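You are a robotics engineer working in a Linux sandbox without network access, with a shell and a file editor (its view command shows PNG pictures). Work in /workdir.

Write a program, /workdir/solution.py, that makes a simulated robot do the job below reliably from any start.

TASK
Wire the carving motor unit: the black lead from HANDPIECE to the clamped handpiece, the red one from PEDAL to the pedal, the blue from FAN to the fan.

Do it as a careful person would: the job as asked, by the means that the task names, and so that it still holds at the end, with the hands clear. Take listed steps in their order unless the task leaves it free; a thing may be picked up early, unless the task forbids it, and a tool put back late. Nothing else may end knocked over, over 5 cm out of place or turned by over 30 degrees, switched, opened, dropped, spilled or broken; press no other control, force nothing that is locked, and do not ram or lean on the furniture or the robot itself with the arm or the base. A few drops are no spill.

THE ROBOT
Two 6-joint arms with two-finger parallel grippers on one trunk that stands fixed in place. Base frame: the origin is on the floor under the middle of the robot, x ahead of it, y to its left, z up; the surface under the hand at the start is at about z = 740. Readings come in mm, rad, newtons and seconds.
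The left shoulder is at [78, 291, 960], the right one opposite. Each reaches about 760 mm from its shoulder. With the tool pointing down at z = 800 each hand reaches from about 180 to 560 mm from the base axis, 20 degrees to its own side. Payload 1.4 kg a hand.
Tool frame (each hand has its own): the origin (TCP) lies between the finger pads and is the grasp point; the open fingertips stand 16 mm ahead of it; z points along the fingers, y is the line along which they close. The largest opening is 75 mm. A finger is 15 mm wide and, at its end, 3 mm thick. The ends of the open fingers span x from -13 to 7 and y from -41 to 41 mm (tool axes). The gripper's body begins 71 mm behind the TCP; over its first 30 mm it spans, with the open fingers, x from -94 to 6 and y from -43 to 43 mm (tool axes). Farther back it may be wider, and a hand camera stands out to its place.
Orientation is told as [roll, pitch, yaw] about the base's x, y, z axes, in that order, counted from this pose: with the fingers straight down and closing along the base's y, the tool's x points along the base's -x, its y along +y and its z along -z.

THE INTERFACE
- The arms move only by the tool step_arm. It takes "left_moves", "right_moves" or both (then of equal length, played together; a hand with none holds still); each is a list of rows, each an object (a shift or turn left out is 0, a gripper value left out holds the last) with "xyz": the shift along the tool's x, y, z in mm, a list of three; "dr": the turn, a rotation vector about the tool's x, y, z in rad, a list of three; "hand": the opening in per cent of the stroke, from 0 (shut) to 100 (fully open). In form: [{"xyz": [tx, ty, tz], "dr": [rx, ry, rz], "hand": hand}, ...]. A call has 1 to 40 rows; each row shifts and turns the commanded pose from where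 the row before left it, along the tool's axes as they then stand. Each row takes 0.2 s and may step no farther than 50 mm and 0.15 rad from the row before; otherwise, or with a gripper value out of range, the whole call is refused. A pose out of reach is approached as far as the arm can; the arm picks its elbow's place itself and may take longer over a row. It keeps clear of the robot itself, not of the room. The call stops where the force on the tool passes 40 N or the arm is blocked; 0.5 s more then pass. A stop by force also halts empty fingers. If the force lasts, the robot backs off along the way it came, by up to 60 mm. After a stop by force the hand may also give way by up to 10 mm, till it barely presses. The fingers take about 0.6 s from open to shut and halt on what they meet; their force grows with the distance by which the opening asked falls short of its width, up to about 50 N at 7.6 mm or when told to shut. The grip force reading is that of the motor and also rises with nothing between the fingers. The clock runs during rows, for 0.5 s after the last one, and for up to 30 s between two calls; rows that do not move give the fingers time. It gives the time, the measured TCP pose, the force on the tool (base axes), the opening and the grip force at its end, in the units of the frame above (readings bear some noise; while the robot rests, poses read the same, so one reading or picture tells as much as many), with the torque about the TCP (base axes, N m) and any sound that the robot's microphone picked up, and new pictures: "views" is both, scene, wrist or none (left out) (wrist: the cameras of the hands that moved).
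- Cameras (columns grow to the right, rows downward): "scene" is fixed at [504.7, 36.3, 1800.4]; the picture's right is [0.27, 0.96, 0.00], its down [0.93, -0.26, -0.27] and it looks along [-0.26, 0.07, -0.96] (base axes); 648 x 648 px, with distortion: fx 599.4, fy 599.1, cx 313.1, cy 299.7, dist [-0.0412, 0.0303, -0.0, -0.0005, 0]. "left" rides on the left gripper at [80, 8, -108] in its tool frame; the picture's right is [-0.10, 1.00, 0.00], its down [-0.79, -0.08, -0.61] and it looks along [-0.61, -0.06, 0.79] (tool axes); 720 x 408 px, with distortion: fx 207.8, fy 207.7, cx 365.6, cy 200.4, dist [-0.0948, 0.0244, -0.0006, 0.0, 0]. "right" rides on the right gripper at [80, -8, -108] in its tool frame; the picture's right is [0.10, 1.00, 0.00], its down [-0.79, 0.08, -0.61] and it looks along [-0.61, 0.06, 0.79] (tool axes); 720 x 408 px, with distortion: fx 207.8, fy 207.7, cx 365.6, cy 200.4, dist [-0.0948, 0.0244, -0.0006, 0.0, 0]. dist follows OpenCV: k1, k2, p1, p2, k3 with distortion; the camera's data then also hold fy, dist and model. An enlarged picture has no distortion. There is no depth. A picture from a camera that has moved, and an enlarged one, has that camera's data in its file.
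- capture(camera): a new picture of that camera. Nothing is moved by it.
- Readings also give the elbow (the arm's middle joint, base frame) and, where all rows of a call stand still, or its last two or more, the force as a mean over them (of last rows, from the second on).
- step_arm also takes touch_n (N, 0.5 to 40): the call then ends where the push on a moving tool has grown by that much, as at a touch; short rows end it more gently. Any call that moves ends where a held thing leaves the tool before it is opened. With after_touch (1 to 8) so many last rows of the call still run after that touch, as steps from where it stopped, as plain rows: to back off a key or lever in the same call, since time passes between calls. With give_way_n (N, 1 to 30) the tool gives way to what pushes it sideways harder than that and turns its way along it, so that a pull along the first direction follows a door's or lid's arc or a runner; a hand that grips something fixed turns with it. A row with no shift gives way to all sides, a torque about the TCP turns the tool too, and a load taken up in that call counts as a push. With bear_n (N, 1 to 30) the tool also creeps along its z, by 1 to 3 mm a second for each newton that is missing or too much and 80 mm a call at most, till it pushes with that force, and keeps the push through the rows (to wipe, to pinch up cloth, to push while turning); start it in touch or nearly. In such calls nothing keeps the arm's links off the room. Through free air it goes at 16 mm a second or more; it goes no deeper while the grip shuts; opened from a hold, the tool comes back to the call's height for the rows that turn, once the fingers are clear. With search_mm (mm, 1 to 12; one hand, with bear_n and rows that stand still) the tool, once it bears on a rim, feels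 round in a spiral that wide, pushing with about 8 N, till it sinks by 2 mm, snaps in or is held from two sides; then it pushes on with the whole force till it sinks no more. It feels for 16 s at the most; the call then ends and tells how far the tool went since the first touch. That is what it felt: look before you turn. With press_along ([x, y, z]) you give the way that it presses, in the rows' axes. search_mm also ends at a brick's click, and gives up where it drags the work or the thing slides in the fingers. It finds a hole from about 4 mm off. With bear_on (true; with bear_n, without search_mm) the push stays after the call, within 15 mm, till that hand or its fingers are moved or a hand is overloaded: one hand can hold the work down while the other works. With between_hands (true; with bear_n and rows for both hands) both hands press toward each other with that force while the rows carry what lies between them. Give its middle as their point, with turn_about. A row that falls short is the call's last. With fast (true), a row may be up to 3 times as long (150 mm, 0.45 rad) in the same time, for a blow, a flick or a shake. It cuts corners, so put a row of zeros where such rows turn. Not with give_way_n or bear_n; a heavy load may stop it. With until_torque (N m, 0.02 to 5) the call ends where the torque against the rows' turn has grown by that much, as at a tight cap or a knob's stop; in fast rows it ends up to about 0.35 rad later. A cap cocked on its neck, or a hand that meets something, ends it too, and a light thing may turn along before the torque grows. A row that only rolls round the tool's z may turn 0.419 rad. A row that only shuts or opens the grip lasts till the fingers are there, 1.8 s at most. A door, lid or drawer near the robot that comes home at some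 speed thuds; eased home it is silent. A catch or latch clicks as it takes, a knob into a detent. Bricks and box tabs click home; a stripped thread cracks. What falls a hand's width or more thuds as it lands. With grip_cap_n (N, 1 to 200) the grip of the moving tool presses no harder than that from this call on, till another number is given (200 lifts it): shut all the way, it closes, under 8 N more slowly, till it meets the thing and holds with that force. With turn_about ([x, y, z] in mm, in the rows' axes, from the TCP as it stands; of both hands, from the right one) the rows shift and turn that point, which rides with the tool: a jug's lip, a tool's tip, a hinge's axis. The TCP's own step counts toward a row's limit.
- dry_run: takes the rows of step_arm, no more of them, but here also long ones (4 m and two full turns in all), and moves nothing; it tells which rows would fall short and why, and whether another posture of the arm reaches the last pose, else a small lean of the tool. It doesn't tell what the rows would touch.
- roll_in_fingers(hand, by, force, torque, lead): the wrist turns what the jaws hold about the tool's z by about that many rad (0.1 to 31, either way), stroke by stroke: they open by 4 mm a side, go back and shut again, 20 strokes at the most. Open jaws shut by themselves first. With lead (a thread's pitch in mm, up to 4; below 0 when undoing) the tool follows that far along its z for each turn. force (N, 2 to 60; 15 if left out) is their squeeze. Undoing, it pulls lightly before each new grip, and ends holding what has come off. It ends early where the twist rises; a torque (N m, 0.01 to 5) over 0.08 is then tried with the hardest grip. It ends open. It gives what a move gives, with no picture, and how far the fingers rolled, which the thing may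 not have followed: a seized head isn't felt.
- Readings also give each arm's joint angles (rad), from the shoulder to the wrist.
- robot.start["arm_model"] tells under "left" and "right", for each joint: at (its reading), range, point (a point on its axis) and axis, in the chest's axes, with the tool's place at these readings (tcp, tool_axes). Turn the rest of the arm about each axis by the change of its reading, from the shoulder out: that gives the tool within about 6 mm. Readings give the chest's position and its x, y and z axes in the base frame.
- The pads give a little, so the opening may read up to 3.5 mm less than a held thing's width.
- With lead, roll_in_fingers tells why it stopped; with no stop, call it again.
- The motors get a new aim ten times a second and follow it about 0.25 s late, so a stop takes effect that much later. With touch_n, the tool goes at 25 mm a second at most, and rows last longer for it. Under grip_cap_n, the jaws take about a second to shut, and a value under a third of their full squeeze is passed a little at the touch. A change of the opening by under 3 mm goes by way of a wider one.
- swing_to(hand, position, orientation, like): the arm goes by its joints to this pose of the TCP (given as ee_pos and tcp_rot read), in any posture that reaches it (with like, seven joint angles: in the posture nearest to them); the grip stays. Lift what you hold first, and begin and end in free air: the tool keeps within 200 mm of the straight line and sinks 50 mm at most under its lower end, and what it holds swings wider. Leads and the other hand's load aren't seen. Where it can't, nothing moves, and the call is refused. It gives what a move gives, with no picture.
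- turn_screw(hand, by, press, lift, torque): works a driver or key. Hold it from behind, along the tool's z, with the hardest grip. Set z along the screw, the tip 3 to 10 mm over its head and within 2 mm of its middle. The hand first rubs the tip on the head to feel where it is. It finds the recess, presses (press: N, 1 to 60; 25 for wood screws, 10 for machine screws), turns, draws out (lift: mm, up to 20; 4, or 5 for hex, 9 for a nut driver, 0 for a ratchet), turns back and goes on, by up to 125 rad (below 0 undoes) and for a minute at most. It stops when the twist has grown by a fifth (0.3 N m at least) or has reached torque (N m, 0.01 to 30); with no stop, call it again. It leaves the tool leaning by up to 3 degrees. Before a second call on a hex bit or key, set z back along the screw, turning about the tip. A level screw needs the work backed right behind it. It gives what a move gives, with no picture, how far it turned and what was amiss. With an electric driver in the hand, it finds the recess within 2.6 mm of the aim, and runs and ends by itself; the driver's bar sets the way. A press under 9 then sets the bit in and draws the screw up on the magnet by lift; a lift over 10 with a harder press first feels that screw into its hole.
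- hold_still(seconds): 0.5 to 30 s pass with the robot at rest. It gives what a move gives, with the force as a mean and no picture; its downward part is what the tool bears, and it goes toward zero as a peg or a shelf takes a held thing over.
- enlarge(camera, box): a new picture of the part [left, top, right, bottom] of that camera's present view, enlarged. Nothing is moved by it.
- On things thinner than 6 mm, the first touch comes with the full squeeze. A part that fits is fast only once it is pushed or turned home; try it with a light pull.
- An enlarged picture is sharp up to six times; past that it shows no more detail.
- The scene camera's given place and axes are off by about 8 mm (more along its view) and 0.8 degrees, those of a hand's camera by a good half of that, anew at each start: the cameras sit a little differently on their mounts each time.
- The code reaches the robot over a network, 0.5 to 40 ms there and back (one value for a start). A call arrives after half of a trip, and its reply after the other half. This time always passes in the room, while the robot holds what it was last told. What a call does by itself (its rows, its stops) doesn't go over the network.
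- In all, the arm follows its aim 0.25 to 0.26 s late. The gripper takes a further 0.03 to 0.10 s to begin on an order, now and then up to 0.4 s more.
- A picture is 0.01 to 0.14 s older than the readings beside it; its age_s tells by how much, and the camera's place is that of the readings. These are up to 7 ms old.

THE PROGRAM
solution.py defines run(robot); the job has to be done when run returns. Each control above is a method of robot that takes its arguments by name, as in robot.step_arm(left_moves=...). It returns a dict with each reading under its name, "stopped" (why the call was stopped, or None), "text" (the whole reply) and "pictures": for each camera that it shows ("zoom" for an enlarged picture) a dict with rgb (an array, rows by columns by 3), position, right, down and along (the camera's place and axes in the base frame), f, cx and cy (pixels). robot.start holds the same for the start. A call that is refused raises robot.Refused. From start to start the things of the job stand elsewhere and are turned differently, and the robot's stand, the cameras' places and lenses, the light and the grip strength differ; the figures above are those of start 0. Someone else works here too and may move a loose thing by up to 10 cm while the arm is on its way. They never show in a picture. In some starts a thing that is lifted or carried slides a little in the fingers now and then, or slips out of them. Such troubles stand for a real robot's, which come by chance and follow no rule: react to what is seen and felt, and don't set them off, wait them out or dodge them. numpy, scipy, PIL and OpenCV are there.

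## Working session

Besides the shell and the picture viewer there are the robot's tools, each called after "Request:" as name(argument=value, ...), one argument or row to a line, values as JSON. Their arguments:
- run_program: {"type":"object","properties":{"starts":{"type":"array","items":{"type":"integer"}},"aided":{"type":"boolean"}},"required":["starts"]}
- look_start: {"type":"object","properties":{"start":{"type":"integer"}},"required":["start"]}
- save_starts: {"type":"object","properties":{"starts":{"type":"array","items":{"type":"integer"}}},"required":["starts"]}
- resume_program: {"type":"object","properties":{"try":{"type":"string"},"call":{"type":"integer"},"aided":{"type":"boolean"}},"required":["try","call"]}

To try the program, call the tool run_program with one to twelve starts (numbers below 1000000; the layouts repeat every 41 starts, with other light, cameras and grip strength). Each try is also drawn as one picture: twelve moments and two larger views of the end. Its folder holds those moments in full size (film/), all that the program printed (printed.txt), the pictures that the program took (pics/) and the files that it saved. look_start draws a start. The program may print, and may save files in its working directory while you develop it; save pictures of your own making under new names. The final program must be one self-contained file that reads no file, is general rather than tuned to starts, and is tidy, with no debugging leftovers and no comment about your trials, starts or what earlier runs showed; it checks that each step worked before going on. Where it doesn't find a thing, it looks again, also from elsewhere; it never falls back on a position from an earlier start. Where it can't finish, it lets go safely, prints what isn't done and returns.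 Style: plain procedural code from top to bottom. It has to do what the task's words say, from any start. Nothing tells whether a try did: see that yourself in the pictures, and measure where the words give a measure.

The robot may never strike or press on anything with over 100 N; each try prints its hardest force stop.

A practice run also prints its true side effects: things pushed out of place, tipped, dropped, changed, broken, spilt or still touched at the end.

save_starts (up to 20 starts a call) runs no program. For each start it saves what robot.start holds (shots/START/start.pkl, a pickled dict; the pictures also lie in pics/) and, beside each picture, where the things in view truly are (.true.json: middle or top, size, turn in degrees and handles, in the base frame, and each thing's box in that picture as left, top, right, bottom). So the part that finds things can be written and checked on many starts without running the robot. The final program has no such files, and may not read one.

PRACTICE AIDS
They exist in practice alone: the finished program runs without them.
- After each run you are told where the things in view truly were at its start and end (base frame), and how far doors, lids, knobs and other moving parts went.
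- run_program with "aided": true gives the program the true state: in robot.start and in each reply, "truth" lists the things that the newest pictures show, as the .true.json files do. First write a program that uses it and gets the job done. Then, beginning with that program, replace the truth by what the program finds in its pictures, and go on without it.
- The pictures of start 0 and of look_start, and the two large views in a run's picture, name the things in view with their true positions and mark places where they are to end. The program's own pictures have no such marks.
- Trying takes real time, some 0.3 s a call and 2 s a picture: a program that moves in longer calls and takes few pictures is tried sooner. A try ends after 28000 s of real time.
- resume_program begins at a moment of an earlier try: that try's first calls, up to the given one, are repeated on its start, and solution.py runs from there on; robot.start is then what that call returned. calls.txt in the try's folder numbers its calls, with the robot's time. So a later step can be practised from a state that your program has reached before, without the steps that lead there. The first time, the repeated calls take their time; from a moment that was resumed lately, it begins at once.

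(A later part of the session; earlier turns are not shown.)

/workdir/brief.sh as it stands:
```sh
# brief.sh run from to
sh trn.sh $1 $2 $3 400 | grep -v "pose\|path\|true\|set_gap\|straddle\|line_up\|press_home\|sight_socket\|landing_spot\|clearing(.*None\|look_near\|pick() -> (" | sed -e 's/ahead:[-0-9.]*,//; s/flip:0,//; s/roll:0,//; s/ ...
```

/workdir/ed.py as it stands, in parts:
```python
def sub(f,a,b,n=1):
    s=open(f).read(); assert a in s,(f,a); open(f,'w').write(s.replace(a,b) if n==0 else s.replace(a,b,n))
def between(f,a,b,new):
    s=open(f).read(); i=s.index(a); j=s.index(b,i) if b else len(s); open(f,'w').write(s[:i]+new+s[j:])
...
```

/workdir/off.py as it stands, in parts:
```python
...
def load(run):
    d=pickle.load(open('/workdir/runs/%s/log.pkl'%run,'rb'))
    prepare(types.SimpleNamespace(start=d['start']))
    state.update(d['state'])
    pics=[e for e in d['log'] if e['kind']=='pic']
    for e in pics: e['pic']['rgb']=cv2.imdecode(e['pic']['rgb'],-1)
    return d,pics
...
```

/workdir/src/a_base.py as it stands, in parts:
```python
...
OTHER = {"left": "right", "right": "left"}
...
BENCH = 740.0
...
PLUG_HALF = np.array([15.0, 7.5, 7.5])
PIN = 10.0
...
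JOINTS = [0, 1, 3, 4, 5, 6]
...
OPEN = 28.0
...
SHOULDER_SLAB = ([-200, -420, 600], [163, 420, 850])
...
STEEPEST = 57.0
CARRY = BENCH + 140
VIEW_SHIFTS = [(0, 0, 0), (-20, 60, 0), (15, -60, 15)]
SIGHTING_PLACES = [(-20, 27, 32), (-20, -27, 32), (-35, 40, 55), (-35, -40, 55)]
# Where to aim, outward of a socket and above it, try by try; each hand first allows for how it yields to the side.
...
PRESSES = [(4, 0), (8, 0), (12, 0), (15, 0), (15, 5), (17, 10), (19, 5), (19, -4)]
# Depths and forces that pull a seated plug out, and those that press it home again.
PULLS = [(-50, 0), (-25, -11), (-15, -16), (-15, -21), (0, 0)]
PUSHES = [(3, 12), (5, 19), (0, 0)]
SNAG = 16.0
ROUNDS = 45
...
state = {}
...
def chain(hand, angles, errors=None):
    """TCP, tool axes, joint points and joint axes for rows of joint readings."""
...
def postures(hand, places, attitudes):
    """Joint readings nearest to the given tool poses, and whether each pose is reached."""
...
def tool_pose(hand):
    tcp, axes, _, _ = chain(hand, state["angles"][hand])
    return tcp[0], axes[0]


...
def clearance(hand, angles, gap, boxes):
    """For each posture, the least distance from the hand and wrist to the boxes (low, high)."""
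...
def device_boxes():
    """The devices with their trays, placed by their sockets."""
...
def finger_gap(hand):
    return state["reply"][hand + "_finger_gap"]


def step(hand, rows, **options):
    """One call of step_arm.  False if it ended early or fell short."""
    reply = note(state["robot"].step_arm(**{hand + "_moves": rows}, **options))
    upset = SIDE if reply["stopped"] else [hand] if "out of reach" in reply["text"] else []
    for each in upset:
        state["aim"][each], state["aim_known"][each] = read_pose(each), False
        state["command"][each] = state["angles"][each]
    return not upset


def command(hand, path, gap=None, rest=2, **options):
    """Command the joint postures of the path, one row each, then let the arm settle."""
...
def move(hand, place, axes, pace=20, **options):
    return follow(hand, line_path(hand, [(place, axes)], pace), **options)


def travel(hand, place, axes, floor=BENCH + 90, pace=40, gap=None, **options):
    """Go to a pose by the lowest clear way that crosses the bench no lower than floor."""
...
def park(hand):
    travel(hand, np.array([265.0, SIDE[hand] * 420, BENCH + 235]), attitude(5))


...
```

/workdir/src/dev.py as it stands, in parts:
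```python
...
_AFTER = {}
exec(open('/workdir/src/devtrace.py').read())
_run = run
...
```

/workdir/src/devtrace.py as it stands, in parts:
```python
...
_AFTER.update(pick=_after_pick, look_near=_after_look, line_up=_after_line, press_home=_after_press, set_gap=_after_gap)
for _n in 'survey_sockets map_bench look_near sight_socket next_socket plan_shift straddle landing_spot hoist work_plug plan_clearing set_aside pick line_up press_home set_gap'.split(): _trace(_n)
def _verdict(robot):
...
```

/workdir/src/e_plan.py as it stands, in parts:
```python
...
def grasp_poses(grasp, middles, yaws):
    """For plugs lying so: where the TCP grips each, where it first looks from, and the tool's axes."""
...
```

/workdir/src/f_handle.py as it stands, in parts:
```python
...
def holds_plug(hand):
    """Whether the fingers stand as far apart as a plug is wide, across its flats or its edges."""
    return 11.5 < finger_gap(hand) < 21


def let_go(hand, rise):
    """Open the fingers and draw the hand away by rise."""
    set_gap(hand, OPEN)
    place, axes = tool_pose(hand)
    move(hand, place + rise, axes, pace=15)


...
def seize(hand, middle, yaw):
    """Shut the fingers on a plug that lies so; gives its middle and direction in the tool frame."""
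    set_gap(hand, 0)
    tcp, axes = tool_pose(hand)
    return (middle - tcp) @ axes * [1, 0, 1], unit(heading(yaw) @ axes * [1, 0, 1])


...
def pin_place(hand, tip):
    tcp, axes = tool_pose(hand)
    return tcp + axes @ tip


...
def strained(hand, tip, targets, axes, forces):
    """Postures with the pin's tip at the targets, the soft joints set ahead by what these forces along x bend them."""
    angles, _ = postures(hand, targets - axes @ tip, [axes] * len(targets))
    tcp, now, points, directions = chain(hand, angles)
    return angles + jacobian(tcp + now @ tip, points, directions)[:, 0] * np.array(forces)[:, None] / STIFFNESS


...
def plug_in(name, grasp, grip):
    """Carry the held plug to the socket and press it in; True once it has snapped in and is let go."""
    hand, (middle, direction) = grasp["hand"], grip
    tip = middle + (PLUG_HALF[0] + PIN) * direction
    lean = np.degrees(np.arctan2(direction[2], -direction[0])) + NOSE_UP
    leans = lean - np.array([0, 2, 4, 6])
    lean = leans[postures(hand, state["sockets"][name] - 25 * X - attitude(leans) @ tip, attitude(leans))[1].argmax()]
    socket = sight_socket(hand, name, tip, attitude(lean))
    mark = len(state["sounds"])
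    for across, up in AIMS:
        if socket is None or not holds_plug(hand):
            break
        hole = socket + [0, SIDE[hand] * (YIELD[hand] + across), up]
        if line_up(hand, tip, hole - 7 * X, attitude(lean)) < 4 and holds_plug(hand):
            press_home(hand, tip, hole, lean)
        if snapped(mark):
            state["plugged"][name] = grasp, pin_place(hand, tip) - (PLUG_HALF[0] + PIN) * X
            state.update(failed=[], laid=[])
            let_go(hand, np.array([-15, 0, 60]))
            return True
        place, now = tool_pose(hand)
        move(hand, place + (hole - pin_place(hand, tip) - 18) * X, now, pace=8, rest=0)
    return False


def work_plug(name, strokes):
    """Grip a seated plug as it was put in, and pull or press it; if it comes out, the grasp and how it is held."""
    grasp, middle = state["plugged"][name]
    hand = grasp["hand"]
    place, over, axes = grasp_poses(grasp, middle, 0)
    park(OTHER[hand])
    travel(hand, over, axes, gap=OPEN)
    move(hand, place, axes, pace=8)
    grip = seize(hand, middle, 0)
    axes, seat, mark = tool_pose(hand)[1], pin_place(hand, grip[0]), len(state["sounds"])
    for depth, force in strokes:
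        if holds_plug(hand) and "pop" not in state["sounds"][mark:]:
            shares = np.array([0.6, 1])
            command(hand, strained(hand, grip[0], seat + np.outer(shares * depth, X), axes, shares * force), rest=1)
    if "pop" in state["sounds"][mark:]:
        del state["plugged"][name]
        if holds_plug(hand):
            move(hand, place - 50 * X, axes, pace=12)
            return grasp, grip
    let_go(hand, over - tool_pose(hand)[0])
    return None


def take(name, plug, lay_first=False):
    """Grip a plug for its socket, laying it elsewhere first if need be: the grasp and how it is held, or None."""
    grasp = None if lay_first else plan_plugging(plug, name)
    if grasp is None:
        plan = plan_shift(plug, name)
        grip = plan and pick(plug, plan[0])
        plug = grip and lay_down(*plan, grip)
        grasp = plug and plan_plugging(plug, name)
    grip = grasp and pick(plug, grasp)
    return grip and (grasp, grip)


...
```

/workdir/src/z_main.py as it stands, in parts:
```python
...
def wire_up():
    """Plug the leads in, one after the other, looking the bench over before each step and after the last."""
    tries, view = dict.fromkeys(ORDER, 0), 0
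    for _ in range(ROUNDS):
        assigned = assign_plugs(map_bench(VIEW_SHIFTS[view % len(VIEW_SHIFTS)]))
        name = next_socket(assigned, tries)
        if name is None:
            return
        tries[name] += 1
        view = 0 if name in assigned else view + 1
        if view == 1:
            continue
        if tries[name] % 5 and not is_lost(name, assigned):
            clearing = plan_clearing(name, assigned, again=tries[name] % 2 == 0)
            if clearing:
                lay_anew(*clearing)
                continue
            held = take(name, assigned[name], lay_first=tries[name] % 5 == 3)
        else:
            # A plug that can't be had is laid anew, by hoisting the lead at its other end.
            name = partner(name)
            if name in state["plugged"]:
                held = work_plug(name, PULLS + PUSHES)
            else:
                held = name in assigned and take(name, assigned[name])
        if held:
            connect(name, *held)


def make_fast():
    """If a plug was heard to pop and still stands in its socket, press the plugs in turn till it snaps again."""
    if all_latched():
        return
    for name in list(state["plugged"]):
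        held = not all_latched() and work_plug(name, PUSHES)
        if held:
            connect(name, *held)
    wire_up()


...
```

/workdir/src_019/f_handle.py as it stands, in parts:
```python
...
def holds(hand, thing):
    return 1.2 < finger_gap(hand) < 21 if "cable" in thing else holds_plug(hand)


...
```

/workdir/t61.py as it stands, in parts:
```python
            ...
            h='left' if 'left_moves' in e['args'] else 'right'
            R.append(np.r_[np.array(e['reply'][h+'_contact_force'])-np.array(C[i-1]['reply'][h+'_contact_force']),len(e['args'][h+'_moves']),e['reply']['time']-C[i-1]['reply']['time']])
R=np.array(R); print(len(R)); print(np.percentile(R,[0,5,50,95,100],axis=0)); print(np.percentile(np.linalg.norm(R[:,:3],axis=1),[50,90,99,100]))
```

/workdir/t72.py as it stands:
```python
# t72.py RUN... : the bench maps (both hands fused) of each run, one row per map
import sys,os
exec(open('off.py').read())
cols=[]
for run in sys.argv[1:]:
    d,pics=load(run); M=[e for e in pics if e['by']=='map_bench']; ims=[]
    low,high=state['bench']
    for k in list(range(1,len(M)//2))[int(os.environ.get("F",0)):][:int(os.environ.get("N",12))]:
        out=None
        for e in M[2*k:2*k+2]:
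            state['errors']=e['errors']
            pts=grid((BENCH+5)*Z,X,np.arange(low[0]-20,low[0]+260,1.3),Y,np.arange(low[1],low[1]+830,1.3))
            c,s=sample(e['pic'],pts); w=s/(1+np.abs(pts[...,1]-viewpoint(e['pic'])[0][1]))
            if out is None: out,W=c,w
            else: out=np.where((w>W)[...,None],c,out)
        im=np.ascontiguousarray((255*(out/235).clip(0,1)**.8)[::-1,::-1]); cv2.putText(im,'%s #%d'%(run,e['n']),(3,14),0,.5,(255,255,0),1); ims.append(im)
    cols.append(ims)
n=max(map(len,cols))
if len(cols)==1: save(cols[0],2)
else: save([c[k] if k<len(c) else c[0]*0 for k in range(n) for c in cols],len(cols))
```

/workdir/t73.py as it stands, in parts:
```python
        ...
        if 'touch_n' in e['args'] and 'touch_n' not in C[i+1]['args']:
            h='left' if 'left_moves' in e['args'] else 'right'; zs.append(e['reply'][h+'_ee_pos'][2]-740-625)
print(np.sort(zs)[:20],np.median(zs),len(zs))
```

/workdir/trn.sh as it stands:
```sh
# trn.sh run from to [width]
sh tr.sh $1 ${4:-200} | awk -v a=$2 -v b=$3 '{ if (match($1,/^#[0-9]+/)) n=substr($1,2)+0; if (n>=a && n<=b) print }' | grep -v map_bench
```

Request:
run_program(
  starts=[73,114,155,196,237,278,319,163,204,49,42,46],
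  aided=true,
)

```text
start 73: the program ran to its end; ended at 657 s after 335 calls; force stops 0; side effects: none; picture: runs/046_start73/film.png
truly, at the start (base frame, mm): red lead middle [304.0, -91.0, 744.0]; red plug middle [349.0, 134.0, 752.0], turned 10.0 degrees; red plug middle [280.0, -319.0, 747.0], turned 145.0 degrees; blue lead middle [358.0, 199.0, 743.0]; blue plug middle [323.0, 427.0, 747.0], turned 97.0 degrees; blue plug middle [393.0, -28.0, 747.0], turned 115.0 degrees; black lead middle [331.0, 61.0, 743.0]; black plug middle [299.0, 284.0, 747.0], turned -173.0 degrees; black plug middle [353.0, -164.0, 747.0], turned -79.0 degrees; carving motor unit middle [521.0, 60.0, 800.0], turned -90.0 degrees; clamped handpiece middle [505.0, -150.0, 772.0], turned -90.0 degrees; dust fan middle [529.0, 320.0, 837.0], turned -90.0 degrees; speed pedal middle [517.0, -290.0, 765.0], turned -90.0 degrees
truly, at the end (base frame, mm): red lead middle [340.0, -155.0, 762.0]; red plug middle [434.0, -290.0, 763.0], turned 90.0 degrees; red plug middle [444.0, -18.0, 780.0], turned -11.0 degrees; blue lead middle [332.0, 220.0, 762.0]; blue plug middle [459.0, 285.0, 771.0], turned -2.0 degrees; blue plug middle [443.0, 138.0, 778.0], turned -7.0 degrees; black lead middle [317.0, -44.0, 758.0]; black plug middle [444.0, 60.0, 780.0], turned -90.0 degrees; black plug middle [411.0, -150.0, 785.0], turned 2.0 degrees; gold ball burr middle [325.0, 545.0, 770.0], turned -90.0 degrees; blue taper burr middle [325.0, 585.0, 771.0], turned -90.0 degrees; ribbed lock ring middle [170.0, 550.0, 755.0], turned -90.0 degrees; burr block middle [325.0, 585.0, 750.0], turned -90.0 degrees; collet spindle middle [325.0, 625.0, 789.0], turned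 -90.0 degrees; nose tip middle [200.0, 625.0, 745.0], turned -90.0 degrees; dust fan middle [529.0, 320.0, 837.0], turned -90.0 degrees
t=657 maps 9 presses [1, 1, 2, 1, 1, 1]
real 1239 s, cpu 27 s, pics 65

start 114: the program ran to its end; ended at 767 s after 376 calls; force stops 0; side effects: none; picture: runs/046_start114/film.png
truly, at the start (base frame, mm): red lead middle [304.0, -91.0, 744.0]; red plug middle [349.0, 134.0, 752.0], turned 10.0 degrees; red plug middle [279.0, -319.0, 747.0], turned 145.0 degrees; blue lead middle [358.0, 199.0, 743.0]; blue plug middle [323.0, 426.0, 747.0], turned 97.0 degrees; blue plug middle [393.0, -28.0, 747.0], turned 115.0 degrees; black lead middle [331.0, 61.0, 743.0]; black plug middle [299.0, 284.0, 747.0], turned -173.0 degrees; black plug middle [353.0, -164.0, 747.0], turned -79.0 degrees; clamped handpiece middle [504.0, -150.0, 772.0], turned -90.0 degrees; carving motor unit middle [521.0, 60.0, 800.0], turned -90.0 degrees; dust fan middle [529.0, 320.0, 837.0], turned -90.0 degrees; speed pedal middle [516.0, -290.0, 765.0], turned -90.0 degrees
truly, at the end (base frame, mm): red lead middle [345.0, -166.0, 762.0]; red plug middle [433.0, -290.0, 762.0], turned -8.0 degrees; red plug middle [443.0, -18.0, 779.0], turned 12.0 degrees; blue lead middle [332.0, 219.0, 763.0]; blue plug middle [458.0, 285.0, 772.0], turned -7.0 degrees; blue plug middle [443.0, 138.0, 779.0], turned -2.0 degrees; black lead middle [319.0, -44.0, 757.0]; black plug middle [444.0, 60.0, 780.0], turned -90.0 degrees; black plug middle [410.0, -151.0, 785.0], turned 160.0 degrees; gold ball burr middle [325.0, 545.0, 770.0], turned -90.0 degrees; blue taper burr middle [325.0, 585.0, 771.0], turned -90.0 degrees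; ribbed lock ring middle [170.0, 550.0, 755.0], turned -90.0 degrees; burr block middle [325.0, 585.0, 750.0], turned -90.0 degrees; collet spindle middle [325.0, 625.0, 789.0], turned -90.0 degrees; dust fan middle [529.0, 320.0, 837.0], turned -90.0 degrees; drive coupling middle [100.0, 630.0, 750.0], turned -90.0 degrees
t=767 maps 11 presses [1, 2, 1, 1, 1, 1]
real 1570 s, cpu 33 s, pics 73

start 155: the program ran to its end; ended at 688 s after 354 calls; force stops 0; side effects: none; picture: runs/046_start155/film.png
truly, at the start (base frame, mm): red lead middle [304.0, -91.0, 744.0]; red plug middle [349.0, 134.0, 752.0], turned 10.0 degrees; red plug middle [280.0, -319.0, 747.0], turned 145.0 degrees; blue lead middle [358.0, 199.0, 743.0]; blue plug middle [323.0, 427.0, 747.0], turned 97.0 degrees; blue plug middle [393.0, -28.0, 747.0], turned 115.0 degrees; black lead middle [331.0, 61.0, 743.0]; black plug middle [299.0, 284.0, 747.0], turned -173.0 degrees; black plug middle [353.0, -164.0, 747.0], turned -79.0 degrees; carving motor unit middle [521.0, 60.0, 800.0], turned -90.0 degrees; clamped handpiece middle [505.0, -150.0, 772.0], turned -90.0 degrees; dust fan middle [529.0, 320.0, 837.0], turned -90.0 degrees; speed pedal middle [517.0, -290.0, 765.0], turned -90.0 degrees
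truly, at the end (base frame, mm): red lead middle [339.0, -154.0, 762.0]; red plug middle [434.0, -290.0, 762.0], turned 90.0 degrees; red plug middle [444.0, -18.0, 781.0], turned -161.0 degrees; blue lead middle [332.0, 220.0, 762.0]; blue plug middle [458.0, 285.0, 771.0], turned -10.0 degrees; blue plug middle [443.0, 138.0, 778.0], turned -2.0 degrees; black lead middle [316.0, -46.0, 761.0]; black plug middle [444.0, 60.0, 780.0], turned -90.0 degrees; black plug middle [411.0, -150.0, 785.0], turned 28.0 degrees; gold ball burr middle [325.0, 545.0, 770.0], turned -90.0 degrees; blue taper burr middle [325.0, 585.0, 771.0], turned -90.0 degrees; burr block middle [325.0, 585.0, 750.0], turned -90.0 degrees; collet spindle middle [325.0, 625.0, 789.0], turned -90.0 degrees; dust fan middle [529.0, 320.0, 837.0], turned -90.0 degrees; drive coupling middle [100.0, 630.0, 750.0], turned -90.0 degrees; pierced panel middle [360.0, -700.0, 794.0], turned 0.0 degrees
t=688 maps 9 presses [1, 1, 2, 1, 1, 1]
real 1337 s, cpu 28 s, pics 67

start 196: the program ran to its end; ended at 694 s after 353 calls; force stops 0; side effects: none; picture: runs/046_start196/film.png
truly, at the start (base frame, mm): red lead middle [304.0, -91.0, 744.0]; red plug middle [349.0, 134.0, 752.0], turned 10.0 degrees; red plug middle [280.0, -319.0, 747.0], turned 145.0 degrees; blue lead middle [358.0, 199.0, 743.0]; blue plug middle [323.0, 427.0, 747.0], turned 97.0 degrees; blue plug middle [393.0, -28.0, 747.0], turned 115.0 degrees; black lead middle [331.0, 61.0, 743.0]; black plug middle [299.0, 284.0, 747.0], turned -173.0 degrees; black plug middle [353.0, -164.0, 747.0], turned -79.0 degrees; carving motor unit middle [521.0, 60.0, 800.0], turned -90.0 degrees; clamped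 handpiece middle [505.0, -150.0, 772.0], turned -90.0 degrees; dust fan middle [529.0, 320.0, 837.0], turned -90.0 degrees; speed pedal middle [517.0, -290.0, 765.0], turned -90.0 degrees
truly, at the end (base frame, mm): red lead middle [340.0, -162.0, 756.0]; red plug middle [434.0, -290.0, 762.0], turned 1.0 degrees; red plug middle [444.0, -18.0, 780.0], turned 155.0 degrees; blue lead middle [333.0, 220.0, 763.0]; blue plug middle [458.0, 285.0, 771.0], turned -27.0 degrees; blue plug middle [444.0, 139.0, 780.0], turned -13.0 degrees; black lead middle [316.0, -41.0, 762.0]; black plug middle [444.0, 60.0, 779.0], turned -90.0 degrees; black plug middle [410.0, -151.0, 786.0], turned -1.0 degrees; gold ball burr middle [325.0, 545.0, 770.0], turned -90.0 degrees; blue taper burr middle [325.0, 585.0, 771.0], turned -90.0 degrees; ribbed lock ring middle [170.0, 550.0, 755.0], turned -90.0 degrees; burr block middle [325.0, 585.0, 750.0], turned -90.0 degrees; collet spindle middle [325.0, 625.0, 789.0], turned -90.0 degrees; dust fan middle [529.0, 320.0, 837.0], turned -90.0 degrees; drive coupling middle [100.0, 630.0, 750.0], turned -90.0 degrees
t=694 maps 9 presses [1, 1, 2, 1, 1, 1]
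real 1307 s, cpu 29 s, pics 67

start 237: the program ran to its end; ended at 666 s after 347 calls; force stops 0; side effects: none; picture: runs/046_start237/film.png
truly, at the start (base frame, mm): red lead middle [304.0, -91.0, 744.0]; red plug middle [349.0, 134.0, 752.0], turned 10.0 degrees; red plug middle [280.0, -319.0, 747.0], turned 145.0 degrees; blue lead middle [358.0, 199.0, 743.0]; blue plug middle [323.0, 427.0, 747.0], turned 97.0 degrees; blue plug middle [393.0, -28.0, 747.0], turned 115.0 degrees; black lead middle [331.0, 61.0, 743.0]; black plug middle [299.0, 284.0, 747.0], turned -173.0 degrees; black plug middle [353.0, -164.0, 747.0], turned -79.0 degrees; clamped handpiece middle [505.0, -150.0, 772.0], turned -90.0 degrees; carving motor unit middle [521.0, 60.0, 800.0], turned -90.0 degrees; speed pedal middle [517.0, -290.0, 765.0], turned -90.0 degrees; dust fan middle [529.0, 320.0, 837.0], turned -90.0 degrees
truly, at the end (base frame, mm): red lead middle [338.0, -151.0, 763.0]; red plug middle [443.0, -18.0, 780.0], turned 39.0 degrees; red plug middle [433.0, -290.0, 763.0], turned -90.0 degrees; blue lead middle [332.0, 219.0, 762.0]; blue plug middle [458.0, 285.0, 771.0], turned -10.0 degrees; blue plug middle [443.0, 138.0, 780.0], turned 4.0 degrees; black lead middle [315.0, -47.0, 760.0]; black plug middle [443.0, 60.0, 779.0], turned -90.0 degrees; black plug middle [411.0, -150.0, 785.0], turned 160.0 degrees; gold ball burr middle [325.0, 545.0, 770.0], turned -90.0 degrees; blue taper burr middle [325.0, 585.0, 771.0], turned -90.0 degrees; ribbed lock ring middle [170.0, 550.0, 755.0], turned -90.0 degrees; burr block middle [325.0, 585.0, 750.0], turned -90.0 degrees; collet spindle middle [325.0, 625.0,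 789.0], turned -90.0 degrees; dust fan middle [529.0, 320.0, 837.0], turned -90.0 degrees; drive coupling middle [100.0, 630.0, 750.0], turned -90.0 degrees
t=666 maps 9 presses [1, 1, 1, 1, 1, 1]
real 1218 s, cpu 30 s, pics 70

start 278: the program ran to its end; ended at 640 s after 321 calls; force stops 0; side effects: none; picture: runs/046_start278/film.png
truly, at the start (base frame, mm): red lead middle [304.0, -91.0, 744.0]; red plug middle [349.0, 134.0, 752.0], turned 10.0 degrees; red plug middle [280.0, -319.0, 747.0], turned 145.0 degrees; blue lead middle [358.0, 199.0, 743.0]; blue plug middle [323.0, 427.0, 747.0], turned 97.0 degrees; blue plug middle [393.0, -28.0, 747.0], turned 115.0 degrees; black lead middle [331.0, 61.0, 743.0]; black plug middle [299.0, 284.0, 747.0], turned -173.0 degrees; black plug middle [353.0, -164.0, 747.0], turned -79.0 degrees; carving motor unit middle [521.0, 60.0, 800.0], turned -90.0 degrees; clamped handpiece middle [505.0, -150.0, 772.0], turned -90.0 degrees; speed pedal middle [517.0, -290.0, 765.0], turned -90.0 degrees; dust fan middle [529.0, 320.0, 837.0], turned -90.0 degrees
truly, at the end (base frame, mm): red lead middle [339.0, -153.0, 762.0]; red plug middle [433.0, -290.0, 762.0], turned 90.0 degrees; red plug middle [444.0, -18.0, 780.0], turned -21.0 degrees; blue lead middle [332.0, 219.0, 761.0]; blue plug middle [458.0, 285.0, 771.0], turned -13.0 degrees; blue plug middle [443.0, 138.0, 778.0], turned 0.0 degrees; black lead middle [316.0, -46.0, 758.0]; black plug middle [443.0, 60.0, 779.0], turned 17.0 degrees; black plug middle [410.0, -150.0, 786.0], turned 5.0 degrees; gold ball burr middle [325.0, 545.0, 770.0], turned -90.0 degrees; blue taper burr middle [325.0, 585.0, 771.0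], turned -90.0 degrees; ribbed lock ring middle [170.0, 550.0, 755.0], turned -90.0 degrees; burr block middle [325.0, 585.0, 750.0], turned -90.0 degrees; collet spindle middle [325.0, 625.0, 789.0], turned -90.0 degrees; dust fan middle [529.0, 320.0, 837.0], turned -90.0 degrees; drive coupling middle [100.0, 630.0, 750.0], turned -90.0 degrees
t=640 maps 9 presses [1, 1, 1, 1, 1, 1]
real 1189 s, cpu 27 s, pics 64

start 319: the program ran to its end; ended at 635 s after 314 calls; force stops 0; side effects: none; picture: runs/046_start319/film.png
truly, at the start (base frame, mm): red lead middle [304.0, -91.0, 744.0]; red plug middle [349.0, 134.0, 752.0], turned 10.0 degrees; red plug middle [280.0, -319.0, 747.0], turned 145.0 degrees; blue lead middle [358.0, 199.0, 743.0]; blue plug middle [323.0, 427.0, 747.0], turned 97.0 degrees; blue plug middle [393.0, -28.0, 747.0], turned 115.0 degrees; black lead middle [331.0, 61.0, 743.0]; black plug middle [299.0, 284.0, 747.0], turned -173.0 degrees; black plug middle [353.0, -164.0, 747.0], turned -79.0 degrees; clamped handpiece middle [505.0, -150.0, 772.0], turned -90.0 degrees; carving motor unit middle [521.0, 60.0, 800.0], turned -90.0 degrees; dust fan middle [529.0, 320.0, 837.0], turned -90.0 degrees; speed pedal middle [517.0, -290.0, 765.0], turned -90.0 degrees
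truly, at the end (base frame, mm): red lead middle [339.0, -153.0, 762.0]; red plug middle [434.0, -290.0, 762.0], turned 90.0 degrees; red plug middle [443.0, -18.0, 780.0], turned -32.0 degrees; blue lead middle [332.0, 219.0, 761.0]; blue plug middle [458.0, 284.0, 771.0], turned -16.0 degrees; blue plug middle [443.0, 138.0, 778.0], turned -1.0 degrees; black lead middle [316.0, -46.0, 760.0]; black plug middle [443.0, 60.0, 779.0], turned -90.0 degrees; black plug middle [410.0, -150.0, 786.0], turned -4.0 degrees; gold ball burr middle [325.0, 545.0, 770.0], turned -90.0 degrees; blue taper burr middle [325.0, 585.0, 771.0], turned -90.0 degrees; burr block middle [325.0, 585.0, 750.0], turned -90.0 degrees; collet spindle middle [325.0, 625.0, 789.0], turned -90.0 degrees; dust fan middle [529.0, 320.0, 837.0], turned -90.0 degrees; speed pedal middle [518.0, -290.0, 765.0], turned -90.0 degrees; pierced panel middle [360.0, -700.0, 794.0], turned 0.0 degrees
t=634 maps 9 presses [1, 1, 1, 1, 1, 1]
real 1207 s, cpu 27 s, pics 64

start 163: the program ran to its end; ended at 758 s after 388 calls; force stops 0; side effects: none; picture: runs/046_start163/film.png
truly, at the start (base frame, mm): red lead middle [386.0, -175.0, 744.0]; red plug middle [372.0, 53.0, 747.0], turned -103.0 degrees; red plug middle [388.0, -405.0, 747.0], turned 10.0 degrees; blue lead middle [398.0, -59.0, 743.0]; blue plug middle [389.0, 169.0, 747.0], turned -66.0 degrees; blue plug middle [408.0, -286.0, 747.0], turned -72.0 degrees; black lead middle [343.0, -114.0, 743.0]; black plug middle [347.0, 115.0, 747.0], turned 92.0 degrees; black plug middle [339.0, -344.0, 747.0], turned 36.0 degrees; clamped handpiece middle [555.0, -250.0, 772.0], turned -90.0 degrees; speed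 pedal middle [567.0, -390.0, 765.0], turned -90.0 degrees; carving motor unit middle [572.0, -40.0, 800.0], turned -90.0 degrees; dust fan middle [579.0, 220.0, 837.0], turned -90.0 degrees
truly, at the end (base frame, mm): red lead middle [392.0, -230.0, 777.0]; red plug middle [493.0, -117.0, 780.0], turned -79.0 degrees; red plug middle [484.0, -389.0, 764.0], turned 58.0 degrees; blue lead middle [391.0, 92.0, 767.0]; blue plug middle [508.0, 186.0, 771.0], turned 8.0 degrees; blue plug middle [493.0, 38.0, 779.0], turned -9.0 degrees; black lead middle [387.0, -119.0, 778.0]; black plug middle [493.0, -40.0, 779.0], turned -90.0 degrees; black plug middle [460.0, -249.0, 785.0], turned -68.0 degrees; ribbed lock ring middle [220.0, 450.0, 755.0], turned -90.0 degrees; gold ball burr middle [375.0, 445.0, 770.0], turned -90.0 degrees; blue taper burr middle [375.0, 485.0, 771.0], turned -90.0 degrees; collet spindle middle [375.0, 525.0, 789.0], turned -90.0 degrees; burr block middle [375.0, 485.0, 750.0], turned -90.0 degrees; speed pedal middle [568.0, -390.0, 765.0], turned -90.0 degrees; dust fan middle [579.0, 220.0, 837.0], turned -90.0 degrees
UNLATCHED PEDAL 209
t=758 maps 12 presses [1, 1, 2, 1, 1, 1]
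real 1436 s, cpu 33 s, pics 80

start 204: the program ran to its end; ended at 782 s after 385 calls; force stops 0; side effects: none; picture: runs/046_start204/film.png
truly, at the start (base frame, mm): red lead middle [386.0, -176.0, 744.0]; red plug middle [372.0, 53.0, 747.0], turned -103.0 degrees; red plug middle [388.0, -405.0, 747.0], turned 10.0 degrees; blue lead middle [398.0, -59.0, 743.0]; blue plug middle [389.0, 169.0, 747.0], turned -66.0 degrees; blue plug middle [408.0, -286.0, 747.0], turned -72.0 degrees; black lead middle [343.0, -115.0, 743.0]; black plug middle [347.0, 115.0, 747.0], turned 92.0 degrees; black plug middle [339.0, -344.0, 747.0], turned 36.0 degrees; speed pedal middle [566.0, -390.0, 765.0], turned -90.0 degrees; clamped handpiece middle [554.0, -250.0, 772.0], turned -90.0 degrees; carving motor unit middle [571.0, -40.0, 800.0], turned -90.0 degrees; dust fan middle [579.0, 220.0, 837.0], turned -90.0 degrees
truly, at the end (base frame, mm): red lead middle [400.0, -223.0, 767.0]; red plug middle [494.0, -118.0, 780.0], turned -13.0 degrees; red plug middle [485.0, -390.0, 763.0], turned 169.0 degrees; blue lead middle [391.0, 82.0, 766.0]; blue plug middle [501.0, 185.0, 762.0], turned -73.0 degrees; blue plug middle [495.0, 38.0, 780.0], turned 135.0 degrees; black lead middle [380.0, -145.0, 792.0]; black plug middle [495.0, -40.0, 780.0], turned -90.0 degrees; black plug middle [460.0, -250.0, 784.0], turned -165.0 degrees; ribbed lock ring middle [220.0, 450.0, 755.0], turned -90.0 degrees; gold ball burr middle [375.0, 445.0, 770.0], turned -90.0 degrees; blue taper burr middle [375.0, 485.0, 771.0], turned -90.0 degrees; nose tip middle [250.0, 525.0, 745.0], turned -90.0 degrees; collet spindle middle [375.0, 525.0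, 789.0], turned -90.0 degrees; burr block middle [375.0, 485.0, 750.0], turned -90.0 degrees; speed pedal middle [567.0, -390.0, 765.0], turned -90.0 degrees
UNLATCHED fan 325
Not done: a plug was heard to pop loose, and not to snap in again.
t=782 maps 11 presses [1, 1, 1, 1, 1, 1]
real 1692 s, cpu 32 s, pics 71

start 49: the program ran to its end; ended at 754 s after 408 calls; force stops 1, the hardest at 40 N; side effects: none; picture: runs/046_start49/film.png
truly, at the start (base frame, mm): red lead middle [387.0, -61.0, 745.0]; red plug middle [411.0, 158.0, 749.0], turned 2.0 degrees; red plug middle [356.0, -282.0, 747.0], turned -168.0 degrees; blue lead middle [393.0, 71.0, 743.0]; blue plug middle [428.0, 294.0, 747.0], turned -102.0 degrees; blue plug middle [384.0, -151.0, 747.0], turned 116.0 degrees; black lead middle [413.0, -43.0, 743.0]; black plug middle [378.0, 181.0, 748.0], turned -77.0 degrees; black plug middle [421.0, -272.0, 747.0], turned 58.0 degrees; gold ball burr middle [325.0, 495.0, 770.0], turned -90.0 degrees; blue taper burr middle [325.0, 535.0, 771.0], turned -90.0 degrees; collet spindle middle [325.0, 575.0, 789.0], turned -90.0 degrees; burr block middle [325.0, 535.0, 750.0], turned -90.0 degrees; ribbed lock ring middle [170.0, 500.0, 755.0], turned -90.0 degrees; nose tip middle [200.0, 575.0, 745.0], turned -90.0 degrees; clamped handpiece middle [505.0, -200.0, 772.0], turned -90.0 degrees
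truly, at the end (base frame, mm): red lead middle [334.0, -206.0, 758.0]; red plug middle [440.0, -68.0, 781.0], turned -175.0 degrees; red plug middle [434.0, -340.0, 762.0], turned -176.0 degrees; blue lead middle [333.0, 170.0, 762.0]; blue plug middle [458.0, 235.0, 771.0], turned -35.0 degrees; blue plug middle [444.0, 88.0, 779.0], turned -8.0 degrees; black lead middle [316.0, -95.0, 760.0]; black plug middle [445.0, 10.0, 780.0], turned -90.0 degrees; black plug middle [410.0, -200.0, 785.0], turned -161.0 degrees; gold ball burr middle [325.0, 495.0, 770.0], turned -90.0 degrees; blue taper burr middle [325.0, 535.0, 771.0], turned -90.0 degrees; ribbed lock ring middle [170.0, 500.0, 755.0], turned -90.0 degrees; collet spindle middle [325.0, 575.0, 789.0], turned -90.0 degrees; burr block middle [325.0, 535.0, 750.0], turned -90.0 degrees; nose tip middle [200.0, 575.0, 745.0], turned -90.0 degrees; dust fan middle [530.0, 270.0, 837.0], turned -90.0 degrees
UNLATCHED PEDAL 233
Not done: a plug was heard to pop loose, and not to snap in again.
t=754 maps 10 presses [1, 1, 1, 1, 1, 1]
real 1369 s, cpu 32 s, pics 72

start 42: the program ran to its end; ended at 848 s after 422 calls; force stops 0; side effects: none; picture: runs/046_start42/film.png
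truly, at the start (base frame, mm): red lead middle [409.0, -129.0, 743.0]; red plug middle [429.0, 100.0, 747.0], turned -1.0 degrees; red plug middle [389.0, -358.0, 747.0], turned 16.0 degrees; blue lead middle [359.0, -16.0, 744.0]; blue plug middle [348.0, 211.0, 747.0], turned -39.0 degrees; blue plug middle [361.0, -246.0, 747.0], turned -105.0 degrees; black lead middle [355.0, 42.0, 743.0]; black plug middle [414.0, 264.0, 747.0], turned -90.0 degrees; black plug middle [296.0, -180.0, 747.0], turned -77.0 degrees; gold ball burr middle [325.0, 445.0, 770.0], turned -90.0 degrees; blue taper burr middle [325.0, 485.0, 771.0], turned -90.0 degrees; collet spindle middle [325.0, 525.0, 789.0], turned -90.0 degrees; burr block middle [325.0, 485.0, 750.0], turned -90.0 degrees; ribbed lock ring middle [170.0, 450.0, 755.0], turned -90.0 degrees; nose tip middle [200.0, 525.0, 745.0], turned -90.0 degrees; clamped handpiece middle [505.0, -250.0, 772.0], turned -90.0 degrees
truly, at the end (base frame, mm): red lead middle [335.0, -257.0, 758.0]; red plug middle [444.0, -118.0, 780.0], turned -90.0 degrees; red plug middle [434.0, -389.0, 762.0], turned 171.0 degrees; blue lead middle [331.0, 114.0, 761.0]; blue plug middle [458.0, 185.0, 771.0], turned -152.0 degrees; blue plug middle [444.0, 38.0, 780.0], turned -90.0 degrees; black lead middle [314.0, -143.0, 760.0]; black plug middle [443.0, -40.0, 779.0], turned -90.0 degrees; black plug middle [410.0, -250.0, 785.0], turned -50.0 degrees; gold ball burr middle [325.0, 445.0, 770.0], turned -90.0 degrees; blue taper burr middle [325.0, 485.0, 771.0], turned -90.0 degrees; collet spindle middle [325.0, 525.0, 789.0], turned -90.0 degrees; burr block middle [325.0, 485.0, 750.0], turned -90.0 degrees; speed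 pedal middle [518.0, -390.0, 765.0], turned -90.0 degrees; dust fan middle [529.0, 220.0, 837.0], turned -90.0 degrees; carving tool leaflet middle [518.0, 630.0, 873.0], turned -90.0 degrees
UNLATCHED fan 334
t=848 maps 11 presses [1, 1, 1, 1, 1, 2]
real 1683 s, cpu 39 s, pics 79

start 46: the program ran to its end; ended at 630 s after 347 calls; force stops 0; side effects: none; picture: runs/046_start46/film.png
truly, at the start (base frame, mm): red lead middle [378.0, -210.0, 743.0]; red plug middle [297.0, -6.0, 751.0], turned 168.0 degrees; red plug middle [398.0, -437.0, 747.0], turned 16.0 degrees; blue lead middle [340.0, 104.0, 743.0]; blue plug middle [310.0, 332.0, 747.0], turned 152.0 degrees; blue plug middle [360.0, -126.0, 748.0], turned -89.0 degrees; black lead middle [287.0, -55.0, 743.0]; black plug middle [279.0, 175.0, 747.0], turned -160.0 degrees; black plug middle [295.0, -284.0, 747.0], turned 75.0 degrees; clamped handpiece middle [504.0, -200.0, 772.0], turned -90.0 degrees; speed pedal middle [516.0, -340.0, 765.0], turned -90.0 degrees; carving motor unit middle [521.0, 10.0, 800.0], turned -90.0 degrees; dust fan middle [529.0, 270.0, 837.0], turned -90.0 degrees
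truly, at the end (base frame, mm): red lead middle [335.0, -204.0, 758.0]; red plug middle [444.0, -68.0, 779.0], turned -43.0 degrees; red plug middle [432.0, -339.0, 763.0], turned -169.0 degrees; blue lead middle [333.0, 170.0, 763.0]; blue plug middle [459.0, 235.0, 771.0], turned -5.0 degrees; blue plug middle [444.0, 88.0, 780.0], turned 45.0 degrees; black lead middle [316.0, -96.0, 761.0]; black plug middle [444.0, 10.0, 780.0], turned -90.0 degrees; black plug middle [411.0, -200.0, 785.0], turned 163.0 degrees; gold ball burr middle [325.0, 495.0, 770.0], turned -90.0 degrees; blue taper burr middle [325.0, 535.0, 771.0], turned -90.0 degrees; collet spindle middle [325.0, 575.0, 789.0], turned -90.0 degrees; burr block middle [325.0, 535.0, 750.0], turned -90.0 degrees; ribbed lock ring middle [170.0, 500.0, 755.0], turned -90.0 degrees; nose tip middle [200.0, 575.0, 745.0], turned -90.0 degrees; dust fan middle [530.0, 270.0, 837.0], turned -90.0 degrees
UNLATCHED PEDAL 212
t=630 maps 9 presses [1, 1, 2, 1, 1, 1]
real 1227 s, cpu 25 s, pics 68
```

```bash
cd /workdir; cat > t79.py <<'E'
import sys
exec(open('off.py').read())
for rn in sys.argv[1:]:
    d=pickle.load(open('runs/%s/log.pkl'%rn,'rb')); print(rn); line=''
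    for e in d['log']:
        if e['kind']=='call' and 'work_plug' in e['stack'][-5:] and e['name']=='step_arm':
            h='left' if 'left_moves' in e['args'] else 'right'; r=e['reply']; p=np.array(r[h+'_ee_pos'])
            if 'seize' in e['stack']: p0=p; line+='\n #%d %s y%d gap %.1f:'%(e['n'],h,p[1],r[h+'_finger_gap'])
            elif e['stack'][e['stack'].index('work_plug')+1]=='command': line+=' | %.1f,%.1f F%.0f %s%s'%(*(p-p0)[::2],r[h+'_contact_force'][0],r.get('heard',''),'STOP' if r['stopped'] else '')
    print(line)
E
python t79.py 046_start49 046_start204 046_start42 045_start73 037_start168; grep -h "stopped" runs/046_start49/trace.txt | cut -c1-200; sh brief.sh 046_start204 320 400; sh brief.sh 046_start42 330 430;  F=7 python t72.py 046_start204
```

```text
046_start49

 #352 right y-200 gap 14.2: | 3.4,1.4 F-11  | 1.8,1.4 F0 STOP | 0.3,0.7 F1 
 #362 left y10 gap 14.2: | 3.0,1.2 F-11  | 5.1,1.8 F-20  | 0.4,0.5 F-2 
 #372 right y-339 gap 14.2: | 3.1,1.7 F-14  | 0.7,0.7 F-0 STOP | 0.4,0.5 F2 
 #380 right y-69 gap 13.9: | 3.8,1.9 F-9  | 3.1,0.7 F-1 STOP | 1.5,0.4 F-1 
 #390 left y236 gap 0.0:
 #395 left y88 gap 13.7: | 3.1,1.8 F-10  | 5.9,2.6 F-16  | 1.6,1.0 F3 
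046_start204

 #333 right y-250 gap 14.0: | 3.0,1.6 F-14  | 2.6,1.1 F2 STOP | 1.9,0.5 F3 
 #341 right y-38 gap 13.8: | 4.6,1.9 F-13  | 7.0,2.5 F-20  | 2.6,0.6 F-4 
 #350 right y-389 gap 14.0: | 3.8,1.2 F-13  | 2.7,1.0 F1 STOP | 1.8,0.2 F2 
 #358 right y-117 gap 14.3: | 3.1,2.1 F-9  | 2.7,0.9 F-2 STOP | 1.6,0.6 F-1 
 #366 right y39 gap 13.8: | 5.2,1.3 F-14  | 7.8,1.8 F-19  | 2.0,0.3 F-1 
 #376 left y194 gap 0.0:
046_start42

045_start73

 #133 right y-150 gap 13.9: | -43.8,-2.8 F3 pop
 #199 right y-151 gap 13.9: | -7.3,-4.4 F17  | -84.3,-13.0 F-1 pop
 #413 right y-290 gap 13.9: | -48.7,-4.2 F2 pop
 #515 right y-289 gap 13.9: | -51.6,-1.8 F2 pop
 #618 right y-289 gap 14.1: | -50.7,-2.4 F2 pop
037_start168

   #182 354.4 ['heard: snap', 'stopped in row 3 (right hand): the arm was blocked; the commanded pose is now the measured one']
   #354 655.9 ['stopped in row 4 (right hand): the arm was blocked; the commanded pose is now the measured one']
   #374 694.3 ['stopped in row 4 (right hand): the arm was blocked; the commanded pose is now the measured one']
   #382 710.0 ['stopped in row 4 (right hand): the arm was blocked; the commanded pose is now the measured one']
   #389 723.5 ['stopped in row 9 (left hand): the force on the tool passed its limit at 40 N (the readings are from after the stop); the commanded pose is now the measured one']
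#329 next_socket() -> None
#338 work_plug(handpiece) -> None
#346 work_plug(HANDPIECE) -> None
#355 work_plug(pedal) -> None
#363 work_plug(PEDAL) -> None
#371 work_plug(FAN) -> None
#378 work_plug(fan) -> None
#383 next_socket() -> None
#338 next_socket() -> FAN
 grasp ['left', 44, 15, 0, 0, 0]
#355 hoist(FAN) -> None
 #371 773.9 ['heard: snap']
#381 next_socket() -> fan
 grasp ['left', 48, 15, 0, 0, 0]
 #410 828.9 ['heard: snap']
#420 next_socket() -> None
```

View /workdir/tmp/m.png

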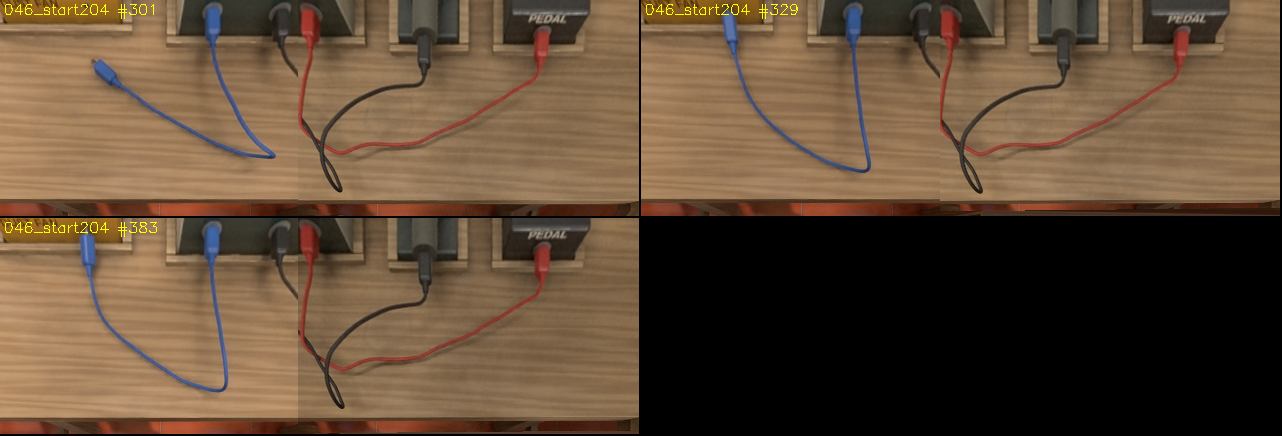

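```bash
cd /workdir && cat > t80.py <<'E'
import sys
exec(open('off.py').read())
for rn,ns in (('046_start49',(388,389,390)),('046_start204',(374,375,376))):
    d,pics=load(rn)
    for n,(g,m) in state['plugged'].items(): print(n,list(g.values()),m-state['sockets'][n])
    g,m=state['plugged']['fan']; place,over,axes=grasp_poses(g,m,0)
    for e in d['log']:
        if e['kind']=='call' and e['n'] in ns:
            a=np.array(e['reply']['left_joint angles'])[JOINTS]; t=chain('left',a)[0][0]
            print(e['n'],t-place,clearance('left',a,OPEN,device_boxes()),clearance('left',a,OPEN,[SHOULDER_SLAB]),e['reply']['left_contact_force'],e['reply']['left_ft_torque'],len(e['args']['left_moves']))
    P=place+np.outer(np.linspace(0,1,6),over-place); A,ok=postures('left',P,[axes]*6); print(clearance('left',A,OPEN,device_boxes()),clearance('left',A,OPEN,[SHOULDER_SLAB]),ok)
E
python t80.py
```

```text
handpiece ['right', 27, 15, 0, 0, 0] [-12.7  -1.2  -0.8]
HANDPIECE ['left', 44, 15, 0, 0, 0] [-13.8  -0.1   1. ]
pedal ['right', 36, 15, 0, 0, 0] [-12.2   0.4  -1.8]
PEDAL ['right', 44, 15, 0, 0, 0] [-19.5  -2.1   0.6]
fan ['left', 48, 15, 0, 0, 0] [-10.2   0.4  -1. ]
FAN ['left', 44, 15, 0, 0, 0] [-13.6  -0.3  -0.5]
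388 [-0.3  0.  72.7] [0.9] [128.9] [-0.1, 1.0, 2.0] [-0.02, 0.09, -0.07] 11
389 [ 6.5  0.2 46.8] [-4.2] [134.6] [-3.5, 0.9, 0.5] [-0.14, -0.72, -0.05] 13
390 [ 3.9  1.7 45.3] [-1.7] [132.1] [0.4, 0.9, -2.4] [-0.07, -0.08, -0.02] 3
[1.1 1.1 1.1 1.1 1.4 1.5] [128.5 128.5 128.5 128.5 128.5 129.3] [ True  True  True  True  True  True]
handpiece ['right', 36, 15, 0, 0, 0] [-13.7  -3.8  -0.9]
HANDPIECE ['right', 44, 15, 0, 0, 0] [-18.5  -2.5  -0.1]
pedal ['right', 27, 18, 0, 0, 0] [-9.5  0.1 -0.8]
PEDAL ['right', 44, 15, 0, 0, 0] [-18.2  -0.   -1.1]
FAN ['right', 44, 15, 0, 0, 0] [-18.9  -1.9   0.9]
fan ['left', 48, 15, 0, 0, 0] [-24.1   1.4   0.1]
374 [-0.9  1.3 76.1] [16.4] [173.4] [-3.8, 1.1, 1.4] [0.03, 0.04, -0.07] 13
375 [-1.4  0.  -0.9] [15.8] [172.2] [0.4, 0.6, 2.7] [0.05, 0.03, 0.0] 13
376 [-2.2  1.7 -0.9] [16.6] [171.4] [-2.7, 1.5, 3.2] [0.02, 0.05, -0.03] 3
[15.1 15.1 15.1 15.1 15.4 15.6] [173.6 173.6 173.6 173.6 173.6 174.3] [ True  True  True  True  True  True]
```

```bash
cd /workdir && python - <<'E'
exec(open('ed.py').read())
sub(A,'''# Depths and forces that pull a seated plug out, and those that press it home again.
PULLS = [(-50, 0), (-25, -11), (-15, -16), (-15, -21), (0, 0)]
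PUSHES = [(3, 12), (5, 19), (0, 0)]
''','''# Depths and forces that pull a seated plug out, and those that only try whether it holds.
PULLS = [(-50, 0), (-25, -11), (-15, -16), (-15, -21)]
TUG = [(-24, 0)]
''')
between(F,'def work_plug(','def take(','''def pull_plug(name, strokes):
    """Grip a seated plug as it was put in, and pull: the grasp and how it is held, or None if it doesn't come."""
    grasp, middle = state["plugged"].pop(name)
    hand = grasp["hand"]
    place, _, axes = grasp_poses(grasp, middle, 0)
    park(OTHER[hand])
    travel(hand, place + RETREAT, axes, gap=OPEN)
    move(hand, place, axes, pace=8)
    grip = seize(hand, middle, 0)
    axes, seat, mark = tool_pose(hand)[1], pin_place(hand, grip[0]), len(state["sounds"])
    for depth, force in strokes + [(0, 0), (3, 10), (0, 0)]:
        if not holds_plug(hand):
            break
        shares = np.array([0.6, 1])
        command(hand, strained(hand, grip[0], seat + np.outer(shares * depth, X), axes, shares * force), rest=1)
        if holds_plug(hand) and ("pop" in state["sounds"][mark:] or pin_place(hand, grip[0])[0] < seat[0] - 12):
            move(hand, place - 50 * X, axes, pace=12)
            return grasp, grip
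    else:
        state["plugged"][name] = grasp, middle
    let_go(hand, RETREAT)
    return None


''')
sub(F,'''grasp, pin_place(hand, tip) - (PLUG_HALF[0] + PIN) * X''','''grasp, socket - (PLUG_HALF[0] + 1) * X''')
sub(F,'let_go(hand, np.array([-15, 0, 60]))','let_go(hand, RETREAT)')
sub(A,'CARRY = BENCH + 140\n','CARRY = BENCH + 140\nRETREAT = np.array([-15.0, 0.0, 60.0])\n')
sub(M,'work_plug(name, PULLS + PUSHES)','pull_plug(name, PULLS)')
sub(M,'work_plug(name, PUSHES)','pull_plug(name, TUG)')
sub(M,'''    """If a plug was heard to pop and still stands in its socket, press the plugs in turn till it snaps again."""''','''    """If a plug was heard to pop and still stands in its socket, find it by light pulls and put it in anew."""''')
sub('src/devtrace.py','work_plug','pull_plug'); sub('t79.py','work_plug','pull_plug',0)
E
sh brief.sh 046_start204 170 300;  F=3 N=6 python t72.py 046_start204 046_start163
```

```text
#179 next_socket() -> PEDAL
 grasp ['right', 44, 15, 0, 0, 0]
 #205 390.1 ['heard: snap']
#215 next_socket() -> FAN
#215 plan_shift(FAN) -> ({right,lean:30,lift:4}, {blue,0.84,[ 354.7 -145.8 ],yaw:96})
 grasp ['right', 30, 14.0, 0, 0, 4.0]
#231 next_socket() -> fan
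#231 plan_clearing(fan) -> ({blue,0.71,[ 355.8 -156.3 ],yaw:130.50}, {right,lean:15,lift:4})
 grasp ['right', 15, 3.5, 0, 0, 4.0]
#244 hoist(FAN) -> None
#246 set_aside(FAN) -> None
#251 next_socket() -> FAN
#251 plan_shift(FAN) -> ({right,lean:15,flip:180,lift:4}, {blue,0.88,[ 387.8 -140.2 ],yaw:94.50})
 grasp ['right', 15, 3.5, 0, 180, 4.0]
 grasp ['right', 44, 15, 0, 0, 0]
#277 hoist(FAN) -> None
 #291 621.1 ['heard: snap']
```

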